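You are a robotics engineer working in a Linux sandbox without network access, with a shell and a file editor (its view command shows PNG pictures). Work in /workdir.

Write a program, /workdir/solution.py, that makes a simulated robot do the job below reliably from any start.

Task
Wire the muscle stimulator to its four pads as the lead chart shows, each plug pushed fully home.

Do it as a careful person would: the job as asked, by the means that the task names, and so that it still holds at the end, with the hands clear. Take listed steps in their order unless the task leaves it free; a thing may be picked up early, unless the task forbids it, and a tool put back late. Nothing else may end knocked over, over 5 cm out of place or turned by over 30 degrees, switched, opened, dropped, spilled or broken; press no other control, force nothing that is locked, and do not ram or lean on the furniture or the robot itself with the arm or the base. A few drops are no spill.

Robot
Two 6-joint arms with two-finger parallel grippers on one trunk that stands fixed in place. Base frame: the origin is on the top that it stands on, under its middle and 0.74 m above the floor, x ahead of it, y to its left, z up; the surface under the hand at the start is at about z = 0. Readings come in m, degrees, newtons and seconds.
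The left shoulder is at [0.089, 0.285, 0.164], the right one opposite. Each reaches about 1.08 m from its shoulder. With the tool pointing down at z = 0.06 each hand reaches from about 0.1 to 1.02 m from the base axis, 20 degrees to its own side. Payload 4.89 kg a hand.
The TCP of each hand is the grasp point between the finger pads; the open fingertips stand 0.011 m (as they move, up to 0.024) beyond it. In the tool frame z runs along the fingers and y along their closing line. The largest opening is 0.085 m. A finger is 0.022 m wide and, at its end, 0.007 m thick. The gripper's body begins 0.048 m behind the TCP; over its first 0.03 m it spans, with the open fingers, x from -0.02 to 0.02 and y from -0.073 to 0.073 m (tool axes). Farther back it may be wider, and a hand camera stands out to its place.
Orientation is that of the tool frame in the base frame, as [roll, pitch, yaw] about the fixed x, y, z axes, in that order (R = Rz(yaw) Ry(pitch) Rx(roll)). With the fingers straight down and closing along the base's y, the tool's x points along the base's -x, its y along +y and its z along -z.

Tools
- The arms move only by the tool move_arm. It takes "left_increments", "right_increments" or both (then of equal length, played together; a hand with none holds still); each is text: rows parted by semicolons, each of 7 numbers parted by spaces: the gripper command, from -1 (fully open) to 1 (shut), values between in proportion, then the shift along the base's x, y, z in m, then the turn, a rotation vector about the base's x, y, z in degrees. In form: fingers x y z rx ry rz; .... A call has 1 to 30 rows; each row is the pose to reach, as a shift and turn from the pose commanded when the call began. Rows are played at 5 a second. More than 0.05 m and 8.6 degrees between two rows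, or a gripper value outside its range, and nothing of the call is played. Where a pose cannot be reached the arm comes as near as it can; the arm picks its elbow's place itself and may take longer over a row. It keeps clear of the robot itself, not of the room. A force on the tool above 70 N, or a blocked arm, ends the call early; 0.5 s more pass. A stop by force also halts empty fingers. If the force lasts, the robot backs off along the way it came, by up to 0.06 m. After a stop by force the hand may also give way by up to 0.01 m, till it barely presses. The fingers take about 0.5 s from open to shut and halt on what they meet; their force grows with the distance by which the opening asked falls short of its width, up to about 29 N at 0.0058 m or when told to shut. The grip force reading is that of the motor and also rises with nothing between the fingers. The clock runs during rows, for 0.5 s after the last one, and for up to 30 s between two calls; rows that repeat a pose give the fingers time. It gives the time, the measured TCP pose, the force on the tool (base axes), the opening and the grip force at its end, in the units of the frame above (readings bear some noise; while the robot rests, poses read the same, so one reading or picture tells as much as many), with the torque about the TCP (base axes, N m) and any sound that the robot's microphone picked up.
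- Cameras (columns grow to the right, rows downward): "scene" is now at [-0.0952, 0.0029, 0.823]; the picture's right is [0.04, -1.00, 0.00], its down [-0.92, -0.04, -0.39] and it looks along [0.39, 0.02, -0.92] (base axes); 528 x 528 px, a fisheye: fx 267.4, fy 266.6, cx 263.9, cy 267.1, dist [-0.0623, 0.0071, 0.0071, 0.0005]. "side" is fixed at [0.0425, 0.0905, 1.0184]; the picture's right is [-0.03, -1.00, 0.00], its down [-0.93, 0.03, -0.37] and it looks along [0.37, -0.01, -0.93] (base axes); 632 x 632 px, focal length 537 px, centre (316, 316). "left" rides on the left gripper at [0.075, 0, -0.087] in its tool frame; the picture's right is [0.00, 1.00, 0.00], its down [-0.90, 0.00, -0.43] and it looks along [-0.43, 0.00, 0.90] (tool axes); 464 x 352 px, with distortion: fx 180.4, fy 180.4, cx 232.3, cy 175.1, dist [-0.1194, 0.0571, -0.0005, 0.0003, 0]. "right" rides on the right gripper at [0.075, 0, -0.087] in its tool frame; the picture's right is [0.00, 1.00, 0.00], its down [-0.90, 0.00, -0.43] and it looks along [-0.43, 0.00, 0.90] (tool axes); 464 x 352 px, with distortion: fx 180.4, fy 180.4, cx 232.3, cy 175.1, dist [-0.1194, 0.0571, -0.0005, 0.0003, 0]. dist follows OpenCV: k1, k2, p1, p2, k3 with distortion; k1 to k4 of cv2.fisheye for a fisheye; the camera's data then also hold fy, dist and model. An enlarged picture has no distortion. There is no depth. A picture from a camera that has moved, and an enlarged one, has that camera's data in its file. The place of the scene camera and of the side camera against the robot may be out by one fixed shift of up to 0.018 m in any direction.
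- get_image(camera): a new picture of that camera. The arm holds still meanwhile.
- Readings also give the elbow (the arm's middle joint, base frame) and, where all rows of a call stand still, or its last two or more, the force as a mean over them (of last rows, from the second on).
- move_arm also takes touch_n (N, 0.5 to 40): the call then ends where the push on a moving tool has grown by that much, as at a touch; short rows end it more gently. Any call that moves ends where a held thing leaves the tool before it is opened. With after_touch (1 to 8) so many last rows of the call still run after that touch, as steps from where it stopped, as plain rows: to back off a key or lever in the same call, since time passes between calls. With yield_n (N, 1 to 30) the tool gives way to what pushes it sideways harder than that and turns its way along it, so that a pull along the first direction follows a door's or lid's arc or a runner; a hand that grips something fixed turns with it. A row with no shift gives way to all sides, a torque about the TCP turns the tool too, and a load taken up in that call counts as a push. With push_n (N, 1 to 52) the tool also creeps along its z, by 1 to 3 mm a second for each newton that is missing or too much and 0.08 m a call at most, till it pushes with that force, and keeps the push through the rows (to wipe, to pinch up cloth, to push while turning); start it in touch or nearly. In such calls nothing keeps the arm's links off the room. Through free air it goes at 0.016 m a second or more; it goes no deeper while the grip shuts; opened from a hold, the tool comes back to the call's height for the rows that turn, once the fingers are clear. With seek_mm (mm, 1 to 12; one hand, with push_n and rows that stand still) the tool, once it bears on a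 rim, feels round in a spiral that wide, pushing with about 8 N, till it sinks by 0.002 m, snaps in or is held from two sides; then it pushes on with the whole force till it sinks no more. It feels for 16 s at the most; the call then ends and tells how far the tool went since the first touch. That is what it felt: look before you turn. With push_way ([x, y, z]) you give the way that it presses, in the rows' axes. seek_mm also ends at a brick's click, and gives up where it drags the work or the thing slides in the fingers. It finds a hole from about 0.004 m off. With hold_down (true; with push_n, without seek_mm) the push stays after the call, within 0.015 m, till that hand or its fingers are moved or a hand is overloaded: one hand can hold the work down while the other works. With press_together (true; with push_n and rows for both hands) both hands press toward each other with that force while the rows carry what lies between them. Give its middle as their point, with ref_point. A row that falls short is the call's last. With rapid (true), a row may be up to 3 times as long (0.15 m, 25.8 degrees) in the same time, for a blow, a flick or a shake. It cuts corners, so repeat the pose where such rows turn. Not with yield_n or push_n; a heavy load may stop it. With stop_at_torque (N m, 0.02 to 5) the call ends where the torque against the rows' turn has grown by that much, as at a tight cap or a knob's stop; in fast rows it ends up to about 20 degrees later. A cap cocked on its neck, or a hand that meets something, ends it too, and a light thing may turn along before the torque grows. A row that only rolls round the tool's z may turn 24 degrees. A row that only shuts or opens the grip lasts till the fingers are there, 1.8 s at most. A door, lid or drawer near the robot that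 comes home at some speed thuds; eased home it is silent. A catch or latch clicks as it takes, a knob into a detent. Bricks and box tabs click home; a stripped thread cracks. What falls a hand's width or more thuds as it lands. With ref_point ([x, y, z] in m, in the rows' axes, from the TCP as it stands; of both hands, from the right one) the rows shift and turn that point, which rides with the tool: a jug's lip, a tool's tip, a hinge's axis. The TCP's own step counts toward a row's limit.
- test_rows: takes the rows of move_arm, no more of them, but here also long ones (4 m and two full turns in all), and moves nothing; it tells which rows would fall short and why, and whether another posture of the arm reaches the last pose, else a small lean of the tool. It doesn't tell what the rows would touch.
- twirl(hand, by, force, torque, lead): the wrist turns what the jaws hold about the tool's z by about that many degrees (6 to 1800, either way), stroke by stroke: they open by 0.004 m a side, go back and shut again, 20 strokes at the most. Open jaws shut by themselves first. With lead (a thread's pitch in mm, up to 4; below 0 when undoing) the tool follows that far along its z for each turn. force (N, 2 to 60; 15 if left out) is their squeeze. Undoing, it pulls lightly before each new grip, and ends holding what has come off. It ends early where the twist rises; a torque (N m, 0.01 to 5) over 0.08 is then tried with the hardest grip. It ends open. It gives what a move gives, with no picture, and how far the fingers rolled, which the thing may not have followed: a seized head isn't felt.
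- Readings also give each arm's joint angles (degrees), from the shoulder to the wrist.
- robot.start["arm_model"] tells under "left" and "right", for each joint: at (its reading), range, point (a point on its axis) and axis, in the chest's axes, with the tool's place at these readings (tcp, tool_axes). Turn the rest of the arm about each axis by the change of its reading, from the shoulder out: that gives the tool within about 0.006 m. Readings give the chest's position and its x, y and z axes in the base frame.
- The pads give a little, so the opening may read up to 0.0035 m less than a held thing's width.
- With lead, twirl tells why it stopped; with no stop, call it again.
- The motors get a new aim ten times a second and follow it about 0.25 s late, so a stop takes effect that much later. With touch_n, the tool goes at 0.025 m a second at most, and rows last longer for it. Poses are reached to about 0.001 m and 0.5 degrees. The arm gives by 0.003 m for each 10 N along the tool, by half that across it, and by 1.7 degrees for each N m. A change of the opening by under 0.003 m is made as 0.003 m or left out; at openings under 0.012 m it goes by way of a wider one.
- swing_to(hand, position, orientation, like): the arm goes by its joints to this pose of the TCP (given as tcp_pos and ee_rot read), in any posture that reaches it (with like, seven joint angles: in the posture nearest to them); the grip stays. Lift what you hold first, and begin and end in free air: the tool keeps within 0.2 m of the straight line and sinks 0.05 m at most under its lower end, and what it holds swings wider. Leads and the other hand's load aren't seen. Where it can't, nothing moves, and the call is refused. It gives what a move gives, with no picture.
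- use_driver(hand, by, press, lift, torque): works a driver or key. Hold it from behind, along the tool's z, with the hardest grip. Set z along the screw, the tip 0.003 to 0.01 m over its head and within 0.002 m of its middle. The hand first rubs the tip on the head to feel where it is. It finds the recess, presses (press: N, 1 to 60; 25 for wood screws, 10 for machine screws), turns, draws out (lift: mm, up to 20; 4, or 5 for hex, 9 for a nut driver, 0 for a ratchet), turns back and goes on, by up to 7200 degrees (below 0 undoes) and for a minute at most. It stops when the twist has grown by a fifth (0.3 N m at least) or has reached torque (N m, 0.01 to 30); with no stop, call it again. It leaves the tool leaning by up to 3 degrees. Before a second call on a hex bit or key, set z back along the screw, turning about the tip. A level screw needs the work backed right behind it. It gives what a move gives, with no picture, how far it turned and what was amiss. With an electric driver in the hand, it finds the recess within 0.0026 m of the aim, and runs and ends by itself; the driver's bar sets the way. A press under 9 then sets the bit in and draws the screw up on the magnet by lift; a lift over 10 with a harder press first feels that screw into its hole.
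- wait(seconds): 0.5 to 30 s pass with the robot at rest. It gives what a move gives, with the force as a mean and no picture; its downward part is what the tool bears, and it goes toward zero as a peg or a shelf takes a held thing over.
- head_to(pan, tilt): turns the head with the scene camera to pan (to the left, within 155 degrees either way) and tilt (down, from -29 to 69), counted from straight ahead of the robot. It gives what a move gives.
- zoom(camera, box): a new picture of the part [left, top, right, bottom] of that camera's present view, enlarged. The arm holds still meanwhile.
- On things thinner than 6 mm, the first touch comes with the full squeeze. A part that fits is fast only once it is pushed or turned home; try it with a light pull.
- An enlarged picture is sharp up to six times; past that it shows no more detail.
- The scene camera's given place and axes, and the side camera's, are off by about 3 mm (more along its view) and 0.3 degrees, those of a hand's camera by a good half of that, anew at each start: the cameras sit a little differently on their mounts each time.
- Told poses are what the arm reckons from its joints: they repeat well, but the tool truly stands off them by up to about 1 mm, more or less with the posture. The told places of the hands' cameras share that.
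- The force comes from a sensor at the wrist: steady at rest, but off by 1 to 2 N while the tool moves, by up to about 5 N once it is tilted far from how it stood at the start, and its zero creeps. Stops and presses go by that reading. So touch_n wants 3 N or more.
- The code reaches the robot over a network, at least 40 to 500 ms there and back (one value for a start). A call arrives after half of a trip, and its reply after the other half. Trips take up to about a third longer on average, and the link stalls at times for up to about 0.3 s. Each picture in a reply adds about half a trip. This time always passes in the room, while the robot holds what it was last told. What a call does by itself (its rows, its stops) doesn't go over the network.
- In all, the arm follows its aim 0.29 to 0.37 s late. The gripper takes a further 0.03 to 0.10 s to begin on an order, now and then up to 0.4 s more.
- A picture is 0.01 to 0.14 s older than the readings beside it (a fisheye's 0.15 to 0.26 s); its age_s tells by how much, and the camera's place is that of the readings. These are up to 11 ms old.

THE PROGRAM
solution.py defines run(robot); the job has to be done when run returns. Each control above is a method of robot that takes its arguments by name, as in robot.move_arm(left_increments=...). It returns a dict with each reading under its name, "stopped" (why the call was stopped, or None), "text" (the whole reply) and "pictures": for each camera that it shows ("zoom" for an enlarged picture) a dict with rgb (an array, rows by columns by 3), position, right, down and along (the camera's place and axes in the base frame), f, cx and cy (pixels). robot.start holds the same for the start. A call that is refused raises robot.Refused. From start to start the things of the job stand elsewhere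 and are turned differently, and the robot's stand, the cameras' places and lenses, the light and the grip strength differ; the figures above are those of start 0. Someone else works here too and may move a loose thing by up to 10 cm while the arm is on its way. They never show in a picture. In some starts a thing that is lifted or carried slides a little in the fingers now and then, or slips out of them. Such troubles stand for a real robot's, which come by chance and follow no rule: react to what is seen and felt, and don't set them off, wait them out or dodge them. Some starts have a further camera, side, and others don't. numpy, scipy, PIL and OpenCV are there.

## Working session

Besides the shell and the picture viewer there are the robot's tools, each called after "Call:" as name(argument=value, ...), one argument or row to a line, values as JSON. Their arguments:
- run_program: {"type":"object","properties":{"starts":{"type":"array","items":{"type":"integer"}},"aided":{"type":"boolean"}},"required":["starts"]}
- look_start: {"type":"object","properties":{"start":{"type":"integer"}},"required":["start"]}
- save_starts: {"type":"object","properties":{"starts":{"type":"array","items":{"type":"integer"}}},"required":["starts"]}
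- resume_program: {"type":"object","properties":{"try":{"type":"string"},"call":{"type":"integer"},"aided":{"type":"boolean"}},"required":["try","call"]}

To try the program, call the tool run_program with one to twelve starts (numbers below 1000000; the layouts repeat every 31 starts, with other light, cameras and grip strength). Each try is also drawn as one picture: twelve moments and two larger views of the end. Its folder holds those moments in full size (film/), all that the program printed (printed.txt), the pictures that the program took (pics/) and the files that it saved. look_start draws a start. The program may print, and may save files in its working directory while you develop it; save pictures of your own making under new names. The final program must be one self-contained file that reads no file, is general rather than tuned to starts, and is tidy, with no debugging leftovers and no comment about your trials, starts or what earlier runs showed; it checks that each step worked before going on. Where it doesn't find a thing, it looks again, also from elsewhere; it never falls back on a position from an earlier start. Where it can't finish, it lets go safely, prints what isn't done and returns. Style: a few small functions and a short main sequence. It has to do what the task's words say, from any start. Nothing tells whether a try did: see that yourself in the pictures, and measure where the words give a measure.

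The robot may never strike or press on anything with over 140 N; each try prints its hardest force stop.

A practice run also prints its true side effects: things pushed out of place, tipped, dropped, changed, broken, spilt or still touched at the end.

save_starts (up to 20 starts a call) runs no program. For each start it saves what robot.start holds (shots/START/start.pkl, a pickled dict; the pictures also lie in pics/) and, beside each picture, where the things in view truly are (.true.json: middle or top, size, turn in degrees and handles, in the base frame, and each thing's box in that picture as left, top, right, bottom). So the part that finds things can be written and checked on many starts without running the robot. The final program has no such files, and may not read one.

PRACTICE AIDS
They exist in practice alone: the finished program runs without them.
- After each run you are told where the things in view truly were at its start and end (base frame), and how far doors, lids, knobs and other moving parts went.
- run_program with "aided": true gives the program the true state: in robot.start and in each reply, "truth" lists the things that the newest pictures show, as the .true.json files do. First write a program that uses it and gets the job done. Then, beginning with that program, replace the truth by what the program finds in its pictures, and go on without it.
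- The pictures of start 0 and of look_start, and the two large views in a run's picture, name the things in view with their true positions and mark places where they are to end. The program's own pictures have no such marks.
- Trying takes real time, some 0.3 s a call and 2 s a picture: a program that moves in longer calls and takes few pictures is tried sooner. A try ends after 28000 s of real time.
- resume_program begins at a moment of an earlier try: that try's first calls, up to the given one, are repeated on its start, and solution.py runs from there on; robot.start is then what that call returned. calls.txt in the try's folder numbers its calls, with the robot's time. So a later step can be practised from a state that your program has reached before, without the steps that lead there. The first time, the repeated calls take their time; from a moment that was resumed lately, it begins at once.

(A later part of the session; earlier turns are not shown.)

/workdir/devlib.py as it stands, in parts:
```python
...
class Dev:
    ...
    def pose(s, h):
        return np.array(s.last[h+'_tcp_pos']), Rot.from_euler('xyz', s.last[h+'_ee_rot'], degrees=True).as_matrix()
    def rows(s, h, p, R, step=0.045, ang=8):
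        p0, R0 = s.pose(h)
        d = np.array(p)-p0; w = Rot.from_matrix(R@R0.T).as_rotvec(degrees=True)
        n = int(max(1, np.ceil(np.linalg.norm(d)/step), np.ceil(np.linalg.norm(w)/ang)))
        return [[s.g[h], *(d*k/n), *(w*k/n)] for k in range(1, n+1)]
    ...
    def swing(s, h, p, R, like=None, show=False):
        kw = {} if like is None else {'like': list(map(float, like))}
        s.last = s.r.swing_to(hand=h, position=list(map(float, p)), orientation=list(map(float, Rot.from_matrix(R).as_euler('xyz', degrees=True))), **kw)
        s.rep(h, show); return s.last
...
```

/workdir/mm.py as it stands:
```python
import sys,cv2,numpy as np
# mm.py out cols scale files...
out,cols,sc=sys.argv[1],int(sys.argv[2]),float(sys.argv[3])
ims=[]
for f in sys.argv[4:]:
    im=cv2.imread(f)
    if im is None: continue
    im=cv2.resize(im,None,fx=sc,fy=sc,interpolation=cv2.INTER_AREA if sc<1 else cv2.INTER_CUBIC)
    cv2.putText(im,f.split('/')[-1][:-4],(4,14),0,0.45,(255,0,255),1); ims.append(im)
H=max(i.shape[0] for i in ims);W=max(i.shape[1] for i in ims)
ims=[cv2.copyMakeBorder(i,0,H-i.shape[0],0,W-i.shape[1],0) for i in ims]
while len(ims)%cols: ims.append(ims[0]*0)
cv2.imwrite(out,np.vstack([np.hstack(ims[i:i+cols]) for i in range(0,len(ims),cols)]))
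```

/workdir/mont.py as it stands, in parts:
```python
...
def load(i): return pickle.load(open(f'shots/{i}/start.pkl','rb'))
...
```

```bash
mkdir -p /workdir/src; cd /workdir; cat > src/p0_head.py <<'E'
"""Wire the muscle stimulator to its four pads as the lead chart shows.

The head camera surveys the table and reads the chart. The right hand seats each lead's plugs,
first in the pad, then in the output, aiming with its own camera. A lead that it cannot take
where it lies is carried by its cord to a free place first. Lengths are in m, angles in degrees.
"""
from dataclasses import dataclass, field
from itertools import product

import cv2
import numpy as np
from scipy import ndimage
from scipy.optimize import least_squares, linear_sum_assignment
from scipy.spatial import cKDTree
from scipy.spatial.transform import Rotation

X, Y, UP = np.eye(3)

HUES = {'red': -30, 'blue': 113, 'yellow': -80, 'green': -163}
CHROMA = {'red': 0.8, 'blue': 0.75, 'yellow': 0.9, 'green': 0.47}
GLYPHS = {'A': '01110 01110 01010 01010 11011 11111 11011', 'B': '11110 11011 11011 11110 11011 11011 11111',
          'C': '01110 11011 11010 11000 11000 11011 01110', 'D': '11110 11011 11011 11011 11011 11011 11110'}

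PIN, BODY, PLUG_RADIUS, CORD = 0.014, 0.028, 0.006, 0.5
BOARD_HALF, BOARD_TOP, DISC_RADIUS, BOSS_RADIUS = (0.075, 0.11), 0.008, 0.029, 0.012
PADS = np.array([[u, v, 0.028] for u in (0.037, -0.037) for v in (0.045, -0.045)])
CASE_HALF, CASE_TOP = (0.055, 0.1), 0.074
LABEL, DISPLAY = (-0.019, 0.044, -0.09, 0.09), (-0.013, 0.0155, -0.002, 0.08)
SOCKETS = np.array([[-0.055, v, 0.036] for v in (0.066, 0.022, -0.022, -0.066)])


class Trouble(Exception):
    """A step did not work."""


# ---------------------------------------------------------------- geometry

def unit(v):
    return v / np.linalg.norm(v, axis=-1, keepdims=True)


def turn(axis, degrees):
    return Rotation.from_rotvec(np.asarray(axis) * degrees, degrees=True).as_matrix()


def angle_of(R):
    return np.degrees(np.arccos(np.clip((np.trace(R) - 1) / 2, -1, 1)))


def heading(degrees):
    return turn(UP, degrees)[:, 0]


def placed(pose, points):
    """Base-frame places of points of a thing whose pose is (x, y, z, yaw)."""
    return np.asarray(points) @ turn(UP, pose[3]).T + pose[:3]


def grid(low, high, step):
    """Points (x, y) of a rectangle, x along the rows."""
    return np.stack(np.meshgrid(*(np.arange(a, b + step / 2, step) for a, b in zip(low, high)), indexing='ij'), -1)


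def at_height(xy, z):
    return np.concatenate([xy, np.full(np.shape(xy)[:-1] + (1,), z)], -1)


def inside(u, v, box):
    return (u > box[0]) & (u < box[1]) & (v > box[2]) & (v < box[3])


E
cat > src/p1_vision.py <<'E'
# ---------------------------------------------------------------- pictures

def project(pic, points):
    """Pixels of base-frame points; the slight distortion of a hand camera is left out."""
    p = np.asarray(points) - pic['position']
    ray = np.stack([p @ pic['right'], p @ pic['down']], -1) / np.maximum(p @ pic['along'], 1e-4)[..., None]
    if pic.get('model') == 'fisheye':
        r = np.linalg.norm(ray, axis=-1, keepdims=True) + 1e-9
        ray *= np.arctan(r) * np.polyval([*pic['dist'][::-1], 1], np.arctan(r) ** 2) / r
    return ray * pic['f'] + [pic['cx'], pic['cy']]


def sample(image, pixels):
    return cv2.remap(np.float32(image), np.float32(pixels), None, cv2.INTER_LINEAR, borderMode=cv2.BORDER_REPLICATE)


def log_colours(pic):
    """The picture in logarithms, with its exposure and colour cast taken out."""
    log = np.log(np.float32(pic['rgb']) + 12)
    light = log.mean(-1) >= np.median(log.mean(-1))
    return log - np.median(log[light], 0)


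def top_view(pics, points):
    """The colours that the pictures show at a grid of points; neutral where none shows them."""
    total, weights = 0, 1e-6
    for pic in pics:
        pixels = project(pic, points)
        margin = np.minimum(pixels, np.array(pic['rgb'].shape[1::-1]) - 1 - pixels).min(-1, keepdims=True)
        weight = np.clip(margin / 25, 0, 1) * (pic['f'] / 500) ** 4
        total, weights = total + weight * sample(log_colours(pic), pixels), weights + weight
    return np.float32(total / weights)


def tint(log, colour):
    """About 1 where the picture has this lead's colour, 0 where it is grey or of another colour."""
    red, green, blue = np.moveaxis(log, -1, 0)
    chroma = (red - green + 1.155j * (blue - (red + green) / 2)) * np.exp(-1j * np.radians(HUES[colour]))
    return np.float32(np.maximum(chroma.real - 2.5 * np.maximum(abs(chroma.imag) - 0.15 * chroma.real, 0), 0)
                      / CHROMA[colour])


def disc(diameter, step):
    return cv2.getStructuringElement(cv2.MORPH_ELLIPSE, (int(diameter / step) | 1,) * 2)


def contrast(log, step):
    """Local contrast, limited so that print under glare counts as much as any."""
    grey = cv2.GaussianBlur(log[..., 0], (0, 0), 0.001 / step)
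    return np.tanh((grey - cv2.GaussianBlur(grey, (0, 0), 0.008 / step)) / 0.1)


def balanced(*zones):
    """A template from (zone, weight) pairs: the weighted sum of the image's means over the zones."""
    return sum(weight * zone / zone.sum() for zone, weight in zones)


def plug_template(u, v):
    half = BODY / 2
    return balanced((inside(u, v, (-half, half, -0.005, 0.005)), 0.8),
                    (inside(u, v, (-half - 0.016, -half, -0.002, 0.002)), 0.2),
                    (inside(u, abs(v), (-half, half, 0.007, 0.011)), -0.5),
                    (inside(u, abs(v), (-half - 0.01, -half - 0.001, 0.0045, 0.008)), -0.25),
                    (inside(u, v, (half + 0.001, half + 0.009, -0.006, 0.006)), -0.5))


def cord_template(u, v):
    return balanced((inside(u, v, (-0.01, 0.01, -0.0014, 0.0014)), 1),
                    (inside(u, abs(v), (-0.012, 0.012, 0.004, 0.009)), -2.5))


def board_template(u, v):
    r = np.hypot(abs(u) - PADS[0, 0], abs(v) - PADS[0, 1]) - DISC_RADIUS
    return balanced(((r > 0) & (r < 0.006), 0.5), ((r < 0) & (r > -0.006), -0.5))


def case_template(u, v):
    def rim(box, near, far):
        grow = np.array([-1, 1, -1, 1])
        return inside(u, v, box + far * grow) & ~inside(u, v, box + near * grow)
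    return balanced((rim(LABEL, 0, 0.004), 0.3), (rim(LABEL, -0.004, 0), -0.3),
                    (rim(DISPLAY, 0, 0.004), -0.2), (rim(DISPLAY, -0.004, 0), 0.2))


def match(image, step, template, reach, yaws):
    """For each pixel, the best score of the template over these turns, and that turn."""
    offsets = grid([-round(reach / step) * step] * 2, [round(reach / step) * step] * 2, step)
    scores = np.array([cv2.filter2D(np.float32(image), -1, np.float32(template(
        *np.moveaxis(offsets @ turn(UP, yaw)[:2, :2], -1, 0))), borderType=cv2.BORDER_CONSTANT) for yaw in yaws])
    return scores.max(0), np.asarray(yaws)[scores.argmax(0)]


def peaks(score, yaw, xy, least, apart):
    """Poses (x, y, 0, yaw) at the score's peaks, the best first."""
    score, found = score.copy(), []
    while score.max() > least:
        best = np.unravel_index(score.argmax(), score.shape)
        found.append(np.array([*xy[best], 0, yaw[best]]))
        score[np.linalg.norm(xy - xy[best], axis=-1) < apart] = 0
    return found


def find_flat(pics, template, z, low, high, yaws, least):
    """Pose of the board or the stimulator, whose pattern lies at height z, or None."""
    step = 0.002
    xy = grid(np.subtract(low, 0.1), np.add(high, 0.1), step)
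    score, yaw = match(contrast(top_view(pics, at_height(xy, z)), step), step, template, 0.11, yaws)
    DEBUG.append(round(float(score.max()), 2))
    return next(iter(peaks(score, yaw, xy, least, 9)), None)


DEBUG = []
E
cat > tv1.py <<'E'
import pickle,time
exec(open('src/p0_head.py').read()+open('src/p1_vision.py').read())
np.set_printoptions(precision=1,suppress=True,linewidth=200)
def P(run,n): return pickle.load(open(f'runs/{run}/{n}.pkl','rb'))
for i in range(11):
    D=[P(f'012_start{i}',f's{k}') for k in (0,1,2,3)]; pics=[d['pic'] for d in D[1:]]
    T={}
    for d in D:
        for t in d['truth']: T[(t['name'],tuple(t['centre']))]=t
    T=list(T.values()); t0=time.time(); DEBUG.clear()
    b=find_flat(pics,board_template,BOARD_TOP,(0.1,-0.3),(0.6,0.7),range(-30,31,5),0.1)
    s=find_flat(pics,case_template,CASE_TOP,(0.1,-0.3),(0.6,0.7),range(-30,31,3),0.1)
    out=f'{i} {DEBUG} {time.time()-t0:.1f}s'
    for nm,p in (('pad board',b),('muscle stimulator',s)):
        t=[t for t in T if t['name']==nm]
        out+=f' {nm[0]} '+(str(np.r_[(p[:2]-t[0]['centre'][:2])*1e3,p[3]-t[0]['yaw']-90]) if t else str(p*1e3))
    xy=grid((0,-0.5),(0.7,1.0),0.0015); V=top_view(pics,at_height(xy,0.006))
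    for c in HUES:
        sc,yaw=match(np.clip(tint(V,c)*1.5,0,1),0.0015,plug_template,0.033,range(0,360,10))
        out+=' '+c[0]+':'
        for p in peaks(sc,yaw,xy,0.45,0.012):
            e=[(np.linalg.norm(p[:2]-t['centre'][:2]),t) for t in T if t['name']==c+' plug']; e=min(e,key=lambda x:x[0]) if e else (9,0)
            v=sc[int(round(p[0]/0.0015)),int(round((p[1]+0.5)/0.0015))]
            out+=f'({v:.2f} {e[0]*1e3:.0f}mm {(p[3]-e[1]["yaw"]+90+180)%360-180:.0f})' if e[0]<0.02 else f'[{v:.2f}]'
    print(out,f'{time.time()-t0:.1f}s')
E
python tv1.py
```

```text
0 [0.76, 0.7] 0.7s p [  200.    92.     0. -5000.] m [ 378.  204.    0. 6000.] r:[0.82](0.77 5mm 2)(0.76 4mm -4)[0.66][0.65][0.64][0.63][0.61][0.58][0.56][0.55][0.54][0.54][0.51][0.51][0.51][0.50][0.50][0.50][0.50][0.49][0.49][0.49][0.49][0.48][0.48][0.48][0.47][0.47][0.47][0.46][0.46][0.46][0.46][0.46](0.46 17mm 162)(0.46 9mm 12)[0.45](0.45 9mm 6)[0.45] b:(0.87 5mm 1)(0.87 6mm 0)[0.76][0.75][0.59][0.57][0.57][0.56][0.54][0.54][0.54][0.54][0.50][0.50][0.50][0.50][0.49][0.49][0.49][0.49][0.49][0.49][0.48][0.48][0.47][0.47](0.46 7mm -9)[0.45](0.45 6mm -10) y:[0.75][0.74](0.68 11mm -1)(0.66 11mm -1)[0.62][0.61][0.57][0.56][0.54][0.51][0.50][0.49][0.49][0.49][0.49][0.49][0.49][0.48][0.48][0.48][0.47][0.47][0.46][0.45] g:(0.93 13mm 3)(0.90 14mm 0)[0.87][0.85][0.60][0.56][0.55][0.54][0.52](0.52 9mm 3)[0.51](0.50 7mm 10)[0.49][0.49][0.49][0.48][0.48][0.48][0.48][0.48][0.48][0.47][0.47][0.45][0.45] 5.3s
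1 [0.81, 0.52] 0.7s p [ 330.  164.    0. 5000.] m [ 370.  426.    0. 9000.] r:(0.74 2mm -1)(0.73 2mm -1)[0.60][0.60][0.58][0.53][0.52][0.50][0.50][0.49][0.49](0.49 15mm 169)[0.49][0.48](0.48 17mm 169)[0.48][0.47][0.47][0.47][0.47](0.46 14mm 9)(0.46 14mm 9)[0.45] b:(0.90 1mm 4)(0.88 3mm 4)[0.73][0.72][0.71][0.60][0.58](0.57 13mm 164)[0.57](0.56 14mm 164)[0.56][0.54][0.54][0.54][0.53][0.53][0.53][0.52][0.52][0.51][0.51][0.51](0.51 13mm 4)[0.50][0.50][0.50][0.49](0.48 15mm 4)[0.47][0.46][0.46][0.46][0.46][0.46][0.46][0.45][0.45][0.45][0.45] y:[0.76][0.74][0.73][0.68][0.55][0.55][0.52][0.52][0.51][0.51][0.51][0.50][0.50][0.49][0.48][0.48][0.48][0.48][0.47][0.47][0.46] g:[0.89][0.88](0.74 6mm 2)(0.72 7mm 2)[0.63][0.62][0.55][0.54][0.54][0.53][0.52][0.51][0.51][0.50][0.50][0.50][0.50](0.50 16mm -158)[0.49][0.49](0.49 19mm -158)[0.49][0.48][0.48][0.48][0.47][0.46][0.46][0.46][0.46][0.46][0.45] 5.2s
2 [0.8, 0.58] 0.7s p [ 300.  256.    0. 5000.] m [  356.   500.     0. -3000.] r:(0.86 6mm 0)(0.83 7mm 1)[0.65][0.64][0.59][0.59][0.55][0.53](0.51 7mm 1)(0.48 8mm 10)[0.47][0.45] b:(0.90 7mm 0)(0.89 7mm 0)[0.77][0.76][0.70][0.64][0.60][0.59][0.59][0.58][0.56][0.56][0.55][0.55][0.55][0.54][0.54][0.54][0.53][0.53](0.51 5mm 0)[0.51][0.51](0.51 5mm 10)[0.51][0.51][0.50][0.50][0.50][0.50][0.50][0.49][0.49][0.49][0.49][0.48][0.47][0.45][0.45][0.45] y:[0.77][0.74][0.61][0.59][0.53][0.53][0.50][0.49](0.49 7mm 1)[0.48](0.48 7mm 1)[0.48][0.48][0.47][0.47][0.47][0.47][0.46][0.46][0.46][0.46][0.46][0.46][0.45] g:[0.91][0.90](0.81 20mm -4)(0.68 12mm -4)[0.68][0.61][0.51][0.50][0.50][0.49][0.49][0.49][0.49][0.49][0.49][0.48][0.48][0.47][0.47][0.47][0.47][0.47][0.47][0.47][0.46][0.46][0.46][0.46] 4.9s
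3 [0.71, 0.72] 0.6s p [  184.    60.     0. 15000.] m [  392.   200.     0. -6000.] r:(0.83 9mm 2)(0.82 8mm 2)[0.58][0.54][0.51][0.51][0.51][0.51][0.51][0.51][0.50][0.50][0.50][0.49][0.48][0.48][0.47][0.47](0.47 3mm -8)[0.47][0.47](0.46 4mm 12)[0.46][0.45][0.45][0.45] b:(0.88 11mm 0)(0.86 12mm 0)[0.72][0.72][0.58][0.53][0.53](0.52 5mm 0)[0.52](0.51 5mm 0)[0.51][0.51][0.50][0.50][0.49][0.49][0.48][0.48][0.47][0.47][0.47][0.47][0.47][0.46][0.46][0.45] y:[0.70][0.69](0.62 9mm -1)(0.62 8mm -1)[0.59][0.57][0.53][0.50][0.50][0.49][0.49][0.49][0.49][0.49][0.49][0.48][0.48][0.48][0.47][0.46][0.46] g:(0.95 7mm 3)(0.93 6mm 3)[0.87][0.86][0.59][0.57][0.57][0.53](0.52 5mm -7)[0.51](0.49 6mm -7)[0.48][0.48][0.47][0.47][0.47][0.47][0.46][0.46][0.46][0.45] 4.9s
4 [0.82, 0.52] 0.6s p [  182.   224.     0. -5000.] m [ 372.  420.    0. 9000.] r:[0.77](0.72 4mm -5)(0.69 3mm -5)[0.61][0.58][0.56][0.55][0.54][0.54][0.53][0.53][0.53][0.53][0.53][0.52][0.51][0.51][0.51][0.51][0.49][0.49](0.49 9mm 5)[0.48](0.48 10mm 5)[0.47][0.46][0.46][0.46][0.46][0.46][0.45][0.45](0.45 20mm 165)[0.45][0.45] b:(0.89 4mm -4)(0.86 3mm -4)[0.82][0.80][0.59][0.58][0.58](0.58 17mm -164)[0.57](0.56 18mm -164)[0.56][0.54][0.54][0.53][0.53][0.53][0.51](0.51 9mm -4)[0.51][0.51][0.50][0.49](0.49 9mm 6)[0.48][0.48][0.48][0.48][0.48][0.47][0.47][0.47][0.46][0.46][0.45][0.45] y:[0.76][0.74][0.68][0.67][0.62][0.60][0.54][0.54][0.53][0.52][0.51][0.51][0.50][0.50][0.49][0.49][0.49][0.49][0.49][0.49][0.48][0.48][0.48][0.48][0.47][0.47][0.47][0.46][0.46][0.46][0.46] g:(0.91 7mm 1)(0.90 6mm 1)[0.86][0.84][0.58][0.58][0.57][0.56][0.55][0.53][0.53][0.53][0.53][0.52][0.52][0.51][0.50][0.50][0.49][0.48][0.48][0.47][0.46](0.46 8mm 11)[0.46] 5.3s
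5 [0.87, 0.6] 0.6s p [ 232.  160.    0. 5000.] m [ 312.  400.    0. 3000.] r:(0.82 5mm 3)(0.80 4mm 3)[0.70][0.67][0.60][0.54](0.51 10mm -167)[0.50](0.50 11mm -167)[0.49][0.49][0.48][0.48][0.47][0.47][0.47][0.47][0.47][0.47](0.47 17mm 13)[0.47][0.46][0.45] b:(0.89 5mm 5)[0.89](0.86 4mm 5)[0.86][0.62][0.59][0.58][0.58][0.56](0.55 11mm 165)[0.55][0.55][0.55][0.54](0.54 12mm 165)[0.52][0.51](0.51 17mm -5)[0.51][0.50][0.50](0.50 16mm -5)[0.50][0.49][0.49][0.49][0.49][0.49][0.48][0.48][0.48][0.48][0.47][0.47][0.47][0.47][0.47][0.47][0.47][0.46][0.46][0.46][0.46][0.46][0.46][0.46][0.45][0.45] y:[0.88][0.86][0.63][0.62][0.54](0.54 4mm -1)[0.52][0.52][0.51][0.49][0.49][0.49][0.48][0.47][0.47][0.47][0.47](0.47 5mm -1)[0.47][0.47][0.46][0.46][0.46][0.46][0.46][0.46][0.46] g:[0.92][0.92](0.85 5mm -2)[0.59][0.59][0.56][0.56](0.56 14mm 168)[0.53][0.53][0.52](0.52 11mm -12)[0.51][0.51](0.50 15mm 8)[0.50][0.50][0.50][0.49][0.49][0.48][0.48][0.48][0.48][0.48][0.47][0.47][0.46][0.46][0.46][0.46](0.46 19mm -2)[0.45] 5.4s
6 [0.71, 0.38] 0.6s p [ 254.  256.    0. 5000.] m [634.  40.   0.   0.] r:(0.80 10mm 2)(0.80 9mm -1)[0.63][0.62][0.61][0.60][0.59][0.57][0.51][0.51][0.50][0.49][0.49][0.49][0.49][0.48][0.47][0.47][0.47][0.47][0.47][0.47][0.47][0.47][0.46][0.46][0.46][0.45][0.45](0.45 4mm 12) b:(0.89 11mm -3)(0.89 11mm -1)[0.80][0.77][0.65][0.61][0.59][0.58][0.56][0.55][0.55][0.55][0.55][0.55][0.55][0.54][0.54][0.54][0.53][0.52][0.52](0.50 2mm 9)[0.50][0.49][0.49][0.49](0.49 2mm -3)[0.49][0.49][0.49][0.48][0.48][0.48][0.48][0.48][0.48][0.47][0.47][0.47][0.46][0.46][0.46][0.46][0.46][0.45][0.45] y:[0.81][0.78][0.51][0.50][0.50][0.49][0.49][0.49][0.49][0.49][0.48][0.47][0.46][0.46][0.45] g:[0.91][0.88](0.77 14mm -4)(0.68 13mm -4)[0.59][0.58][0.55][0.51][0.51][0.51][0.51][0.50][0.49][0.48][0.47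][0.47][0.47][0.46][0.46][0.46][0.46][0.45][0.45] 5.0s
7 [0.81, 0.49] 0.6s p [  228.   152.     0. -5000.] m [338. 396.   0.   0.] r:(0.74 1mm 3)(0.73 1mm 3)[0.68][0.67][0.65][0.65][0.65][0.64][0.63][0.62][0.62][0.62][0.62][0.59][0.58][0.58][0.57][0.57][0.57][0.55][0.55][0.55][0.55][0.54](0.54 20mm 163)[0.53][0.53][0.53][0.52][0.52][0.52][0.51][0.50][0.49][0.49][0.49][0.49][0.47][0.46](0.45 12mm 3) b:(0.91 2mm 1)(0.90 1mm 1)[0.84][0.83][0.59][0.58][0.58][0.56][0.56][0.55][0.55][0.53](0.53 13mm -169)[0.52][0.52](0.52 16mm -169)[0.52][0.52][0.52][0.51][0.49][0.49][0.49][0.49](0.49 12mm 1)(0.49 11mm 1)[0.48][0.48][0.48][0.48][0.48][0.48][0.47][0.47][0.47][0.47][0.47][0.47][0.47][0.47][0.47][0.46][0.46][0.46][0.46][0.45] y:[0.71][0.70][0.69][0.64][0.63][0.61][0.59][0.57][0.56][0.56][0.54][0.54][0.52][0.52][0.51][0.51][0.49][0.48](0.48 18mm 1)[0.47][0.47][0.47][0.47][0.47][0.46][0.46][0.46][0.45][0.45][0.45][0.45][0.45] g:(0.93 10mm 3)(0.82 13mm -7)[0.80][0.76][0.67][0.61][0.57][0.56][0.56][0.56][0.54][0.54][0.53](0.53 12mm 3)[0.52](0.50 14mm -7)[0.50][0.49][0.49][0.49][0.48][0.48][0.48][0.47][0.47][0.47][0.47][0.47][0.47][0.47][0.46][0.45] 5.3s
8 [0.8, 0.48] 0.6s p [348. 160.   0.   0.] m [ 390.  412.    0. 3000.] r:(0.84 7mm 0)(0.84 6mm 0)[0.58][0.55][0.53][0.53][0.51][0.50][0.49][0.49][0.48][0.48][0.48][0.48](0.46 7mm 10)[0.46][0.45] b:(0.85 9mm -1)(0.85 9mm -1)[0.71][0.71][0.70][0.59][0.59][0.58][0.56][0.55][0.55][0.54][0.54][0.53][0.53][0.53][0.53][0.53][0.53][0.53][0.53][0.52][0.52][0.51](0.50 5mm 9)[0.50][0.50](0.49 4mm 9)[0.48][0.46][0.46][0.45][0.45][0.45][0.45] y:[0.76][0.71][0.69][0.68][0.63][0.63][0.53][0.53][0.52](0.52 5mm 5)[0.52][0.51][0.51][0.51][0.51][0.51][0.50][0.50][0.50][0.50][0.48][0.48][0.48][0.47](0.47 5mm 6)[0.46][0.46][0.45] g:(0.88 13mm 2)[0.86][0.84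][0.73][0.62][0.61][0.60](0.59 19mm 3)[0.57][0.53][0.51](0.51 3mm 12)[0.51][0.50][0.49][0.49][0.49][0.49][0.48][0.47][0.46][0.46][0.46][0.46][0.46][0.46] 4.9s
9 [0.87, 0.75] 0.6s p [  266.   -30.     0. -5000.] m [ 356.  224.    0. 6000.] r:(0.78 3mm 2)(0.77 3mm 2)[0.58][0.55][0.54][0.54](0.53 19mm 162)[0.53][0.51][0.48][0.47][0.47][0.47][0.46][0.46][0.46](0.45 10mm 2)[0.45] b:(0.90 5mm -5)(0.89 4mm -5)[0.73][0.68](0.56 19mm 165)[0.56][0.50][0.49][0.49][0.49][0.48][0.48][0.48](0.47 8mm -5)[0.47](0.46 9mm -5)[0.46][0.45][0.45] y:[0.71][0.71](0.63 8mm 2)(0.62 8mm 2)[0.60][0.58][0.56][0.51][0.50][0.50][0.50][0.49][0.49][0.49][0.48][0.48][0.48][0.48][0.47][0.47][0.47][0.47][0.47][0.47][0.46][0.46][0.46][0.46][0.46][0.45] g:(0.90 6mm 3)(0.89 6mm 3)[0.88][0.86][0.57][0.56](0.55 16mm -167)[0.55](0.54 18mm -167)[0.53](0.49 10mm 13)(0.49 10mm 13)[0.49][0.48][0.48][0.48][0.48][0.47][0.47][0.47][0.47][0.47][0.46][0.46][0.45][0.45] 4.6s
10 [0.75, 0.79] 0.6s p [212. -12.   0.   0.] m [  378.   194.     0. -6000.] r:(0.71 9mm 6)(0.71 9mm -4)[0.60][0.59][0.57][0.54][0.54][0.52][0.52][0.50][0.50][0.50][0.49][0.49][0.49][0.48](0.48 8mm 6)[0.47][0.47][0.47][0.47][0.47][0.47](0.47 8mm 6) b:(0.86 11mm 4)(0.86 11mm 4)[0.82][0.81][0.54][0.54][0.53](0.49 8mm 4)[0.48][0.48][0.48][0.48][0.48][0.48][0.48][0.48][0.47][0.47](0.47 10mm 4)[0.47][0.46][0.46][0.46][0.45] y:[0.76][0.76][0.62][0.58][0.54](0.53 6mm -1)(0.52 6mm -1)[0.52][0.49][0.49][0.49][0.49][0.48][0.48][0.48][0.47][0.47][0.47][0.46][0.46][0.46][0.46][0.46][0.45] g:[0.93](0.93 6mm -3)(0.92 7mm -3)[0.91](0.57 18mm -163)[0.56](0.56 7mm 7)(0.55 8mm 7)[0.53][0.52][0.52][0.49][0.48][0.47][0.47][0.46][0.46] 4.5s
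```

```bash
cd /workdir; cat > tv.py <<'E'
import pickle,time,glob
exec(''.join(open(f).read() for f in sorted(glob.glob('src/p[0-8]*.py'))))
np.set_printoptions(precision=1,suppress=True,linewidth=200)
def P(run,n): return pickle.load(open(f'runs/{run}/{n}.pkl','rb'))
def survey_data(i):
    D=[P(f'012_start{i}',f's{k}') for k in (0,1,2,3)]; T={}
    for d in D:
        for t in d['truth']: T[(t['name'],tuple(t['centre']))]=t
    return [d['pic'] for d in D[1:]],list(T.values())
def show(ims,cols,name='v/m.png'):
    ims=[np.uint8(np.clip(i,0,255)) for i in ims]; ims=[np.dstack([i]*3) if i.ndim==2 else i for i in ims]
    H=max(i.shape[0] for i in ims);W=max(i.shape[1] for i in ims)
    ims=[cv2.copyMakeBorder(i,0,H-i.shape[0]+2,0,W-i.shape[1]+2,0) for i in ims]
    while len(ims)%cols: ims.append(ims[0]*0)
    cv2.imwrite(name,np.vstack([np.hstack(ims[i:i+cols]) for i in range(0,len(ims),cols)])[...,::-1])
def vis(V): return np.exp(V)*150-12
E
cat > tv1.py <<'E'
from tv import *
ims=[];ims2=[]
for i,c in ((6,(0.33,0.5)),(8,(0.39,0.41)),(4,(0.37,0.42)),(9,(0.356,0.224))):
    pics,T=survey_data(i); xy=grid(np.subtract(c,(0.1,0.13)),np.add(c,(0.08,0.13)),0.001); V=top_view(pics,at_height(xy,CASE_TOP))
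    ims.append(vis(V)[::-1,::-1]); ims2.append(128+127*contrast(V,0.001)[::-1,::-1])
show(ims+ims2,4)
E
python tv1.py
```

```text
(no output)
```

View /workdir/v/m.png

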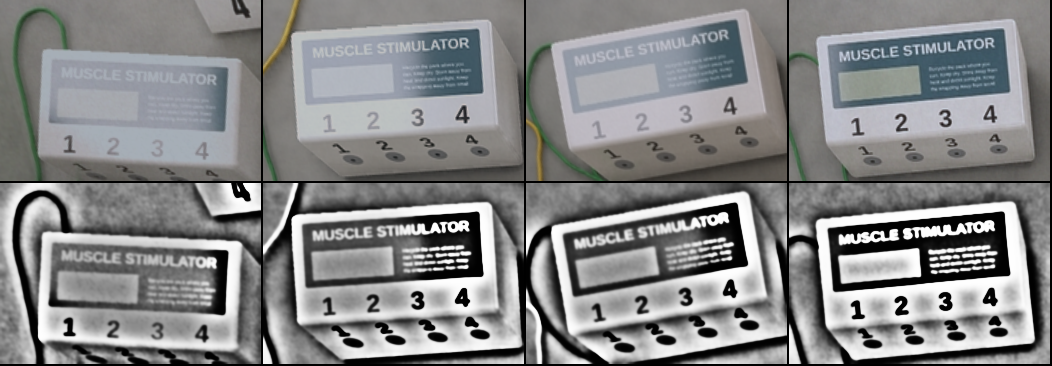

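```bash
cd /workdir; python - <<'E'
s=open('src/p1_vision.py').read()
s=s.replace("""    return np.tanh((grey - cv2.GaussianBlur(grey, (0, 0), 0.008 / step)) / 0.1)""","""    return np.tanh((grey - cv2.GaussianBlur(grey, (0, 0), 0.004 / step)) / 0.04)""")
s=s.replace("""    return balanced((rim(LABEL, 0, 0.004), 0.3), (rim(LABEL, -0.004, 0), -0.3),
                    (rim(DISPLAY, 0, 0.004), -0.2), (rim(DISPLAY, -0.004, 0), 0.2))""",
"""    return sum(balanced((rim(box, -0.004, 0), weight), (rim(box, 0, 0.004), -weight))
               for box, weight in ((CASE, 0.15), (LABEL, -0.2), (DISPLAY, 0.15)))""")
s=s.replace("DEBUG = []\n","""def lead_mask(log, colour, step):
    \"\"\"Soft mask of a colour, cut at half of its local strength so that shade and blur do not matter.\"\"\"
    strength = cv2.morphologyEx(tint(log, colour), cv2.MORPH_CLOSE, np.ones((int(0.0015 / step) * 2 + 1,) * 2))
    nearby = np.maximum(cv2.dilate(strength, disc(0.009, step)), 0.45)
    return np.clip((strength / nearby - 0.35) / 0.3, 0, 1)


def find_plugs(mask, xy, step, yaws):
    \"\"\"Poses of the plugs that lie in a mask: the middle of the body, and the way the pin points.\"\"\"
    thick = cv2.morphologyEx(mask, cv2.MORPH_OPEN, disc(0.007, step))
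    score, yaw = match((mask + thick) / 2, step, plug_template, 0.033, yaws)
    found = peaks(score, yaw, xy, 0.42, 0.01)
    DEBUG.extend((p, score[tuple(np.round((p[:2] - xy[0, 0]) / step).astype(int))]) for p in found)
    return peaks(score * (score == cv2.dilate(score, disc(0.012, step))), yaw, xy, 0.55, 0.01)


DEBUG = []
""")
open('src/p1_vision.py','w').write(s)
s=open('src/p0_head.py').read()
s=s.replace("CASE_HALF, CASE_TOP = (0.055, 0.1), 0.074","CASE, CASE_TOP = (-0.055, 0.055, -0.1, 0.1), 0.074").replace("BOARD_HALF, BOARD_TOP, DISC_RADIUS, BOSS_RADIUS = (0.075, 0.11)","BOARD, BOARD_TOP, DISC_RADIUS, BOSS_RADIUS = (-0.075, 0.075, -0.11, 0.11)")
open('src/p0_head.py','w').write(s)
E
cat > tv1.py <<'E'
from tv import *
for i in range(11):
    pics,T=survey_data(i); t0=time.time(); DEBUG.clear()
    b=find_flat(pics,board_template,BOARD_TOP,(0.1,-0.3),(0.6,0.7),range(-30,31,5),0.1)
    s=find_flat(pics,case_template,CASE_TOP,(0.1,-0.3),(0.6,0.7),range(-30,31,3),0.1)
    out=f'{i} {DEBUG}'
    for nm,p in (('pad board',b),('muscle stimulator',s)):
        t=[t for t in T if t['name']==nm]
        out+=f' {nm[0]} '+(str(np.r_[(p[:2]-t[0]['centre'][:2])*1e3,p[3]-t[0]['yaw']-90].round().astype(int)) if t else str(p[:2].round(3)*1e3))
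    xy=grid((0,-0.5),(0.47,1.0),0.0015); V=top_view(pics,at_height(xy,0.006))
    for c in HUES:
        DEBUG.clear(); F=find_plugs(lead_mask(V,c,0.0015),xy,0.0015,range(0,360,10))
        out+=' '+c[0]+':'; other=[]
        for p,v in DEBUG:
            e=[(np.linalg.norm(p[:2]-t['centre'][:2]),t) for t in T if t['name']==c+' plug']; e=min(e,key=lambda x:x[0]) if e else (9,0)
            if e[0]<0.03:
                if any(np.allclose(p,f) for f in F): out+=f'({v:.2f} {e[0]*1e3:.0f} {(p[3]-e[1]["yaw"]+90+180)%360-180:.0f})'
            else: other.append(v)
        if other: out+=f'[{len(other)} {max(other):.2f}]'
    print(out,f'{time.time()-t0:.1f}s')
E
python tv1.py
```

```text
0 [0.75, 0.63] p [200.  92.] m [378. 204.] r:(0.91 6 2)(0.90 6 -4) b:(0.91 6 0)(0.90 7 1)[7 0.64] y:(0.90 12 -1)(0.88 11 -1)(0.60 22 169)[3 0.53] g:(0.92 15 0)(0.91 13 3)[4 0.52] 3.3s
1 [0.8, 0.6] p [330. 164.] m [370. 424.] r:(0.76 1 -1)(0.74 0 -1)[1 0.48] b:(0.91 2 4)(0.90 1 4)[18 0.65] y:[27 0.64] g:(0.86 6 2)(0.83 7 2)[1 0.48] 3.0s
2 [0.79, 0.62] p [300. 256.] m [354. 498.] r:(0.78 7 1)(0.78 6 0)[1 0.47] b:(0.90 9 0)(0.89 9 0)[40 0.70] y:(0.61 9 1)(0.60 9 1)[28 0.76] g:(0.83 13 -4)(0.76 20 -4)(0.56 25 -164)[2 0.47] 3.1s
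3 [0.69, 0.7] p [184.  60.] m [390. 200.] r:(0.92 10 2)(0.92 8 2) b:(0.91 12 0)(0.90 11 0)[11 0.66] y:(0.85 9 -1)(0.84 9 -1)(0.59 21 -171)(0.58 22 -171)[4 0.52] g:(0.89 7 3)(0.86 8 3)[2 0.55] 2.8s
4 [0.83, 0.58] p [182. 224.] m [372. 418.] r:(0.67 5 -5)(0.66 6 -5)[1 0.50] b:(0.90 4 -4)(0.90 4 -4)[21 0.65] y:[3 0.48] g:(0.92 7 1)(0.90 6 1)[1 0.49] 2.7s
5 [0.87, 0.63] p [232. 160.] m [312. 400.] r:(0.92 3 3)(0.91 2 3)[1 0.48] b:(0.88 3 -5)(0.88 3 -5)[21 0.64] y:(0.68 4 -1)(0.63 5 -1)[19 0.59] g:(0.87 5 -2)[4 0.77] 2.9s
6 [0.69, 0.53] p [254. 256.] m [302. 492.] r:(0.94 11 -1)(0.92 11 2)[3 0.47] b:(0.91 11 -1)(0.91 11 -3)[40 0.78] y:(0.59 11 0)(0.58 9 0)[23 0.78] g:(0.82 13 -4)(0.76 16 -4)[8 0.77] 3.1s
7 [0.82, 0.61] p [228. 152.] m [338. 396.] r:(0.82 2 3)(0.81 1 3)(0.55 16 173)[5 0.60] b:(0.92 2 1)(0.91 3 1)[24 0.66] y:[3 0.48] g:(0.92 10 3)(0.69 13 -7)[1 0.49] 2.8s
8 [0.79, 0.58] p [348. 160.] m [390. 410.] r:(0.94 7 0)(0.93 8 0)[1 0.49] b:(0.91 10 -1)(0.89 10 -1)[26 0.65] y:(0.70 9 5)(0.61 5 6)[8 0.62] g:(0.87 13 2)[2 0.48] 3.0s
9 [0.88, 0.67] p [266. -30.] m [356. 224.] r:(0.85 3 2)(0.83 5 2) b:(0.89 5 -5)(0.88 5 -5)[11 0.65] y:(0.82 8 2)(0.81 6 2)[1 0.53] g:(0.93 6 3)(0.93 6 3)[1 0.53] 2.9s
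10 [0.74, 0.77] p [210. -12.] m [378. 194.] r:(0.81 10 6)(0.80 11 6) b:(0.91 11 4)(0.91 12 4)[11 0.71] y:(0.76 7 -1)(0.75 8 -1)[7 0.50] g:(0.90 7 -3)(0.89 6 -3)[1 0.42] 3.1s
```

```bash
cd /workdir; cat > tv1.py <<'E'
from tv import *
ims=[]
for i in (0,3,1,4,6,8):
    pics,T=survey_data(i); step=0.002
    xy=grid((0,-0.5),(0.7,1.05),step); V=top_view(pics,at_height(xy,0.003))
    prof=np.median(V[120:320].mean(-1),0); k=np.arange(len(prof)); y=xy[0,:,1]
    d=ndimage.gaussian_filter1d(prof,1.5)-ndimage.gaussian_filter1d(prof,12); j=np.argmin(np.where(y>0.55,d,0)); print(i,round(y[j],3),round(d[j],3),np.round(prof[j-15:j+16:3]*100))
    grey=V.mean(-1); g=ndimage.gaussian_gradient_magnitude(grey,1.0)
    leads=np.max([lead_mask(V,c,step) for c in HUES],0)>0.5
    busy=(g>0.03)&~(cv2.dilate(np.uint8(leads),disc(0.014,step))>0)
    im=vis(V); im[busy]=(255,0,255); ims.append(im[::-1,::-1])
show(ims,2)
E
python tv1.py
```

```text
0 0.646 -0.361 [-27. -30. -34. -39. -44. -73. -52. -31. -14.  -8.  -3.]
3 0.638 -0.328 [-25. -28. -30. -35. -44. -65. -48. -28. -13.  -6.  -0.]
1 0.838 -0.23 [-45. -46. -50. -54. -56. -74. -62. -50. -34. -27. -22.]
4 0.834 -0.237 [-40. -42. -45. -49. -53. -72. -58. -44. -31. -24. -19.]
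6 0.93 -0.227 [-31. -33. -37. -42. -47. -64. -51. -40. -26. -19. -14.]
8 0.84 -0.222 [-41. -43. -46. -50. -52. -70. -59. -48. -32. -24. -20.]
```

View /workdir/v/m.png

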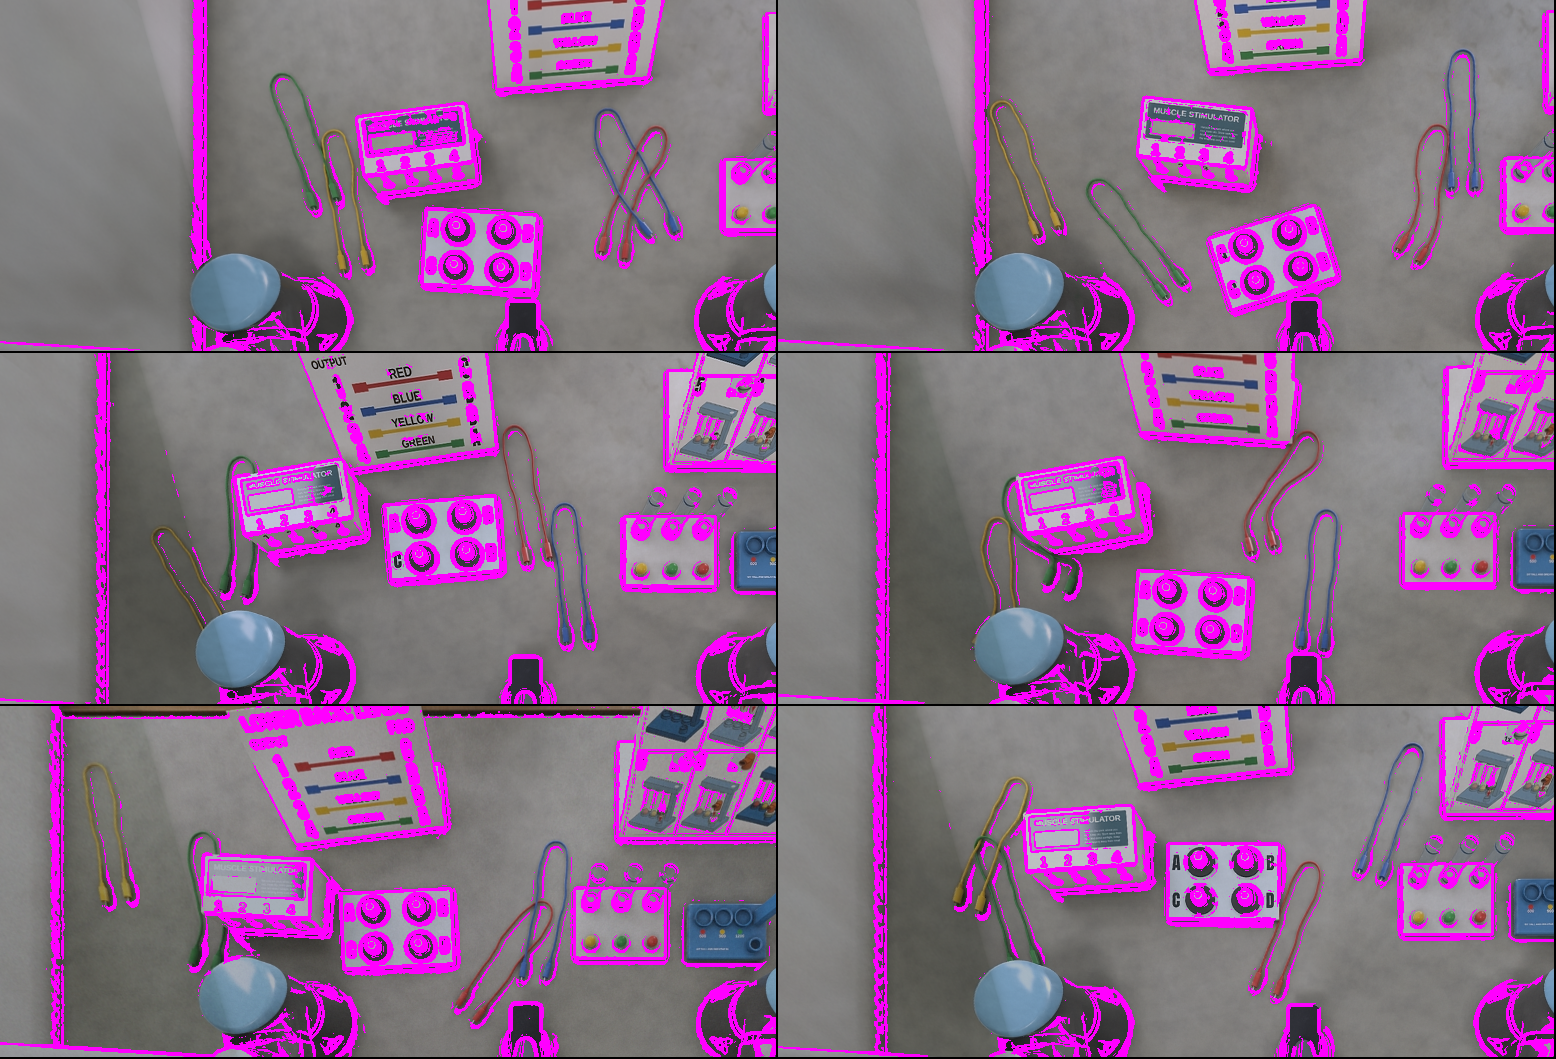

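```bash
cd /workdir; ls runs/012_*/chart.png | wc -l; ls runs/012_start1/; python mm.py v/m.png 3 0.8 runs/012_start{1,5,7}/s2.png
```

```text
0
calls.txt
film
film.png
pics
printed.txt
s0.pkl
s0.png
s1.pkl
s1.png
s2.pkl
s2.png
s3.pkl
s3.png
solution.pyls: cannot access 'runs/012_*/chart.png': No such file or directory
```

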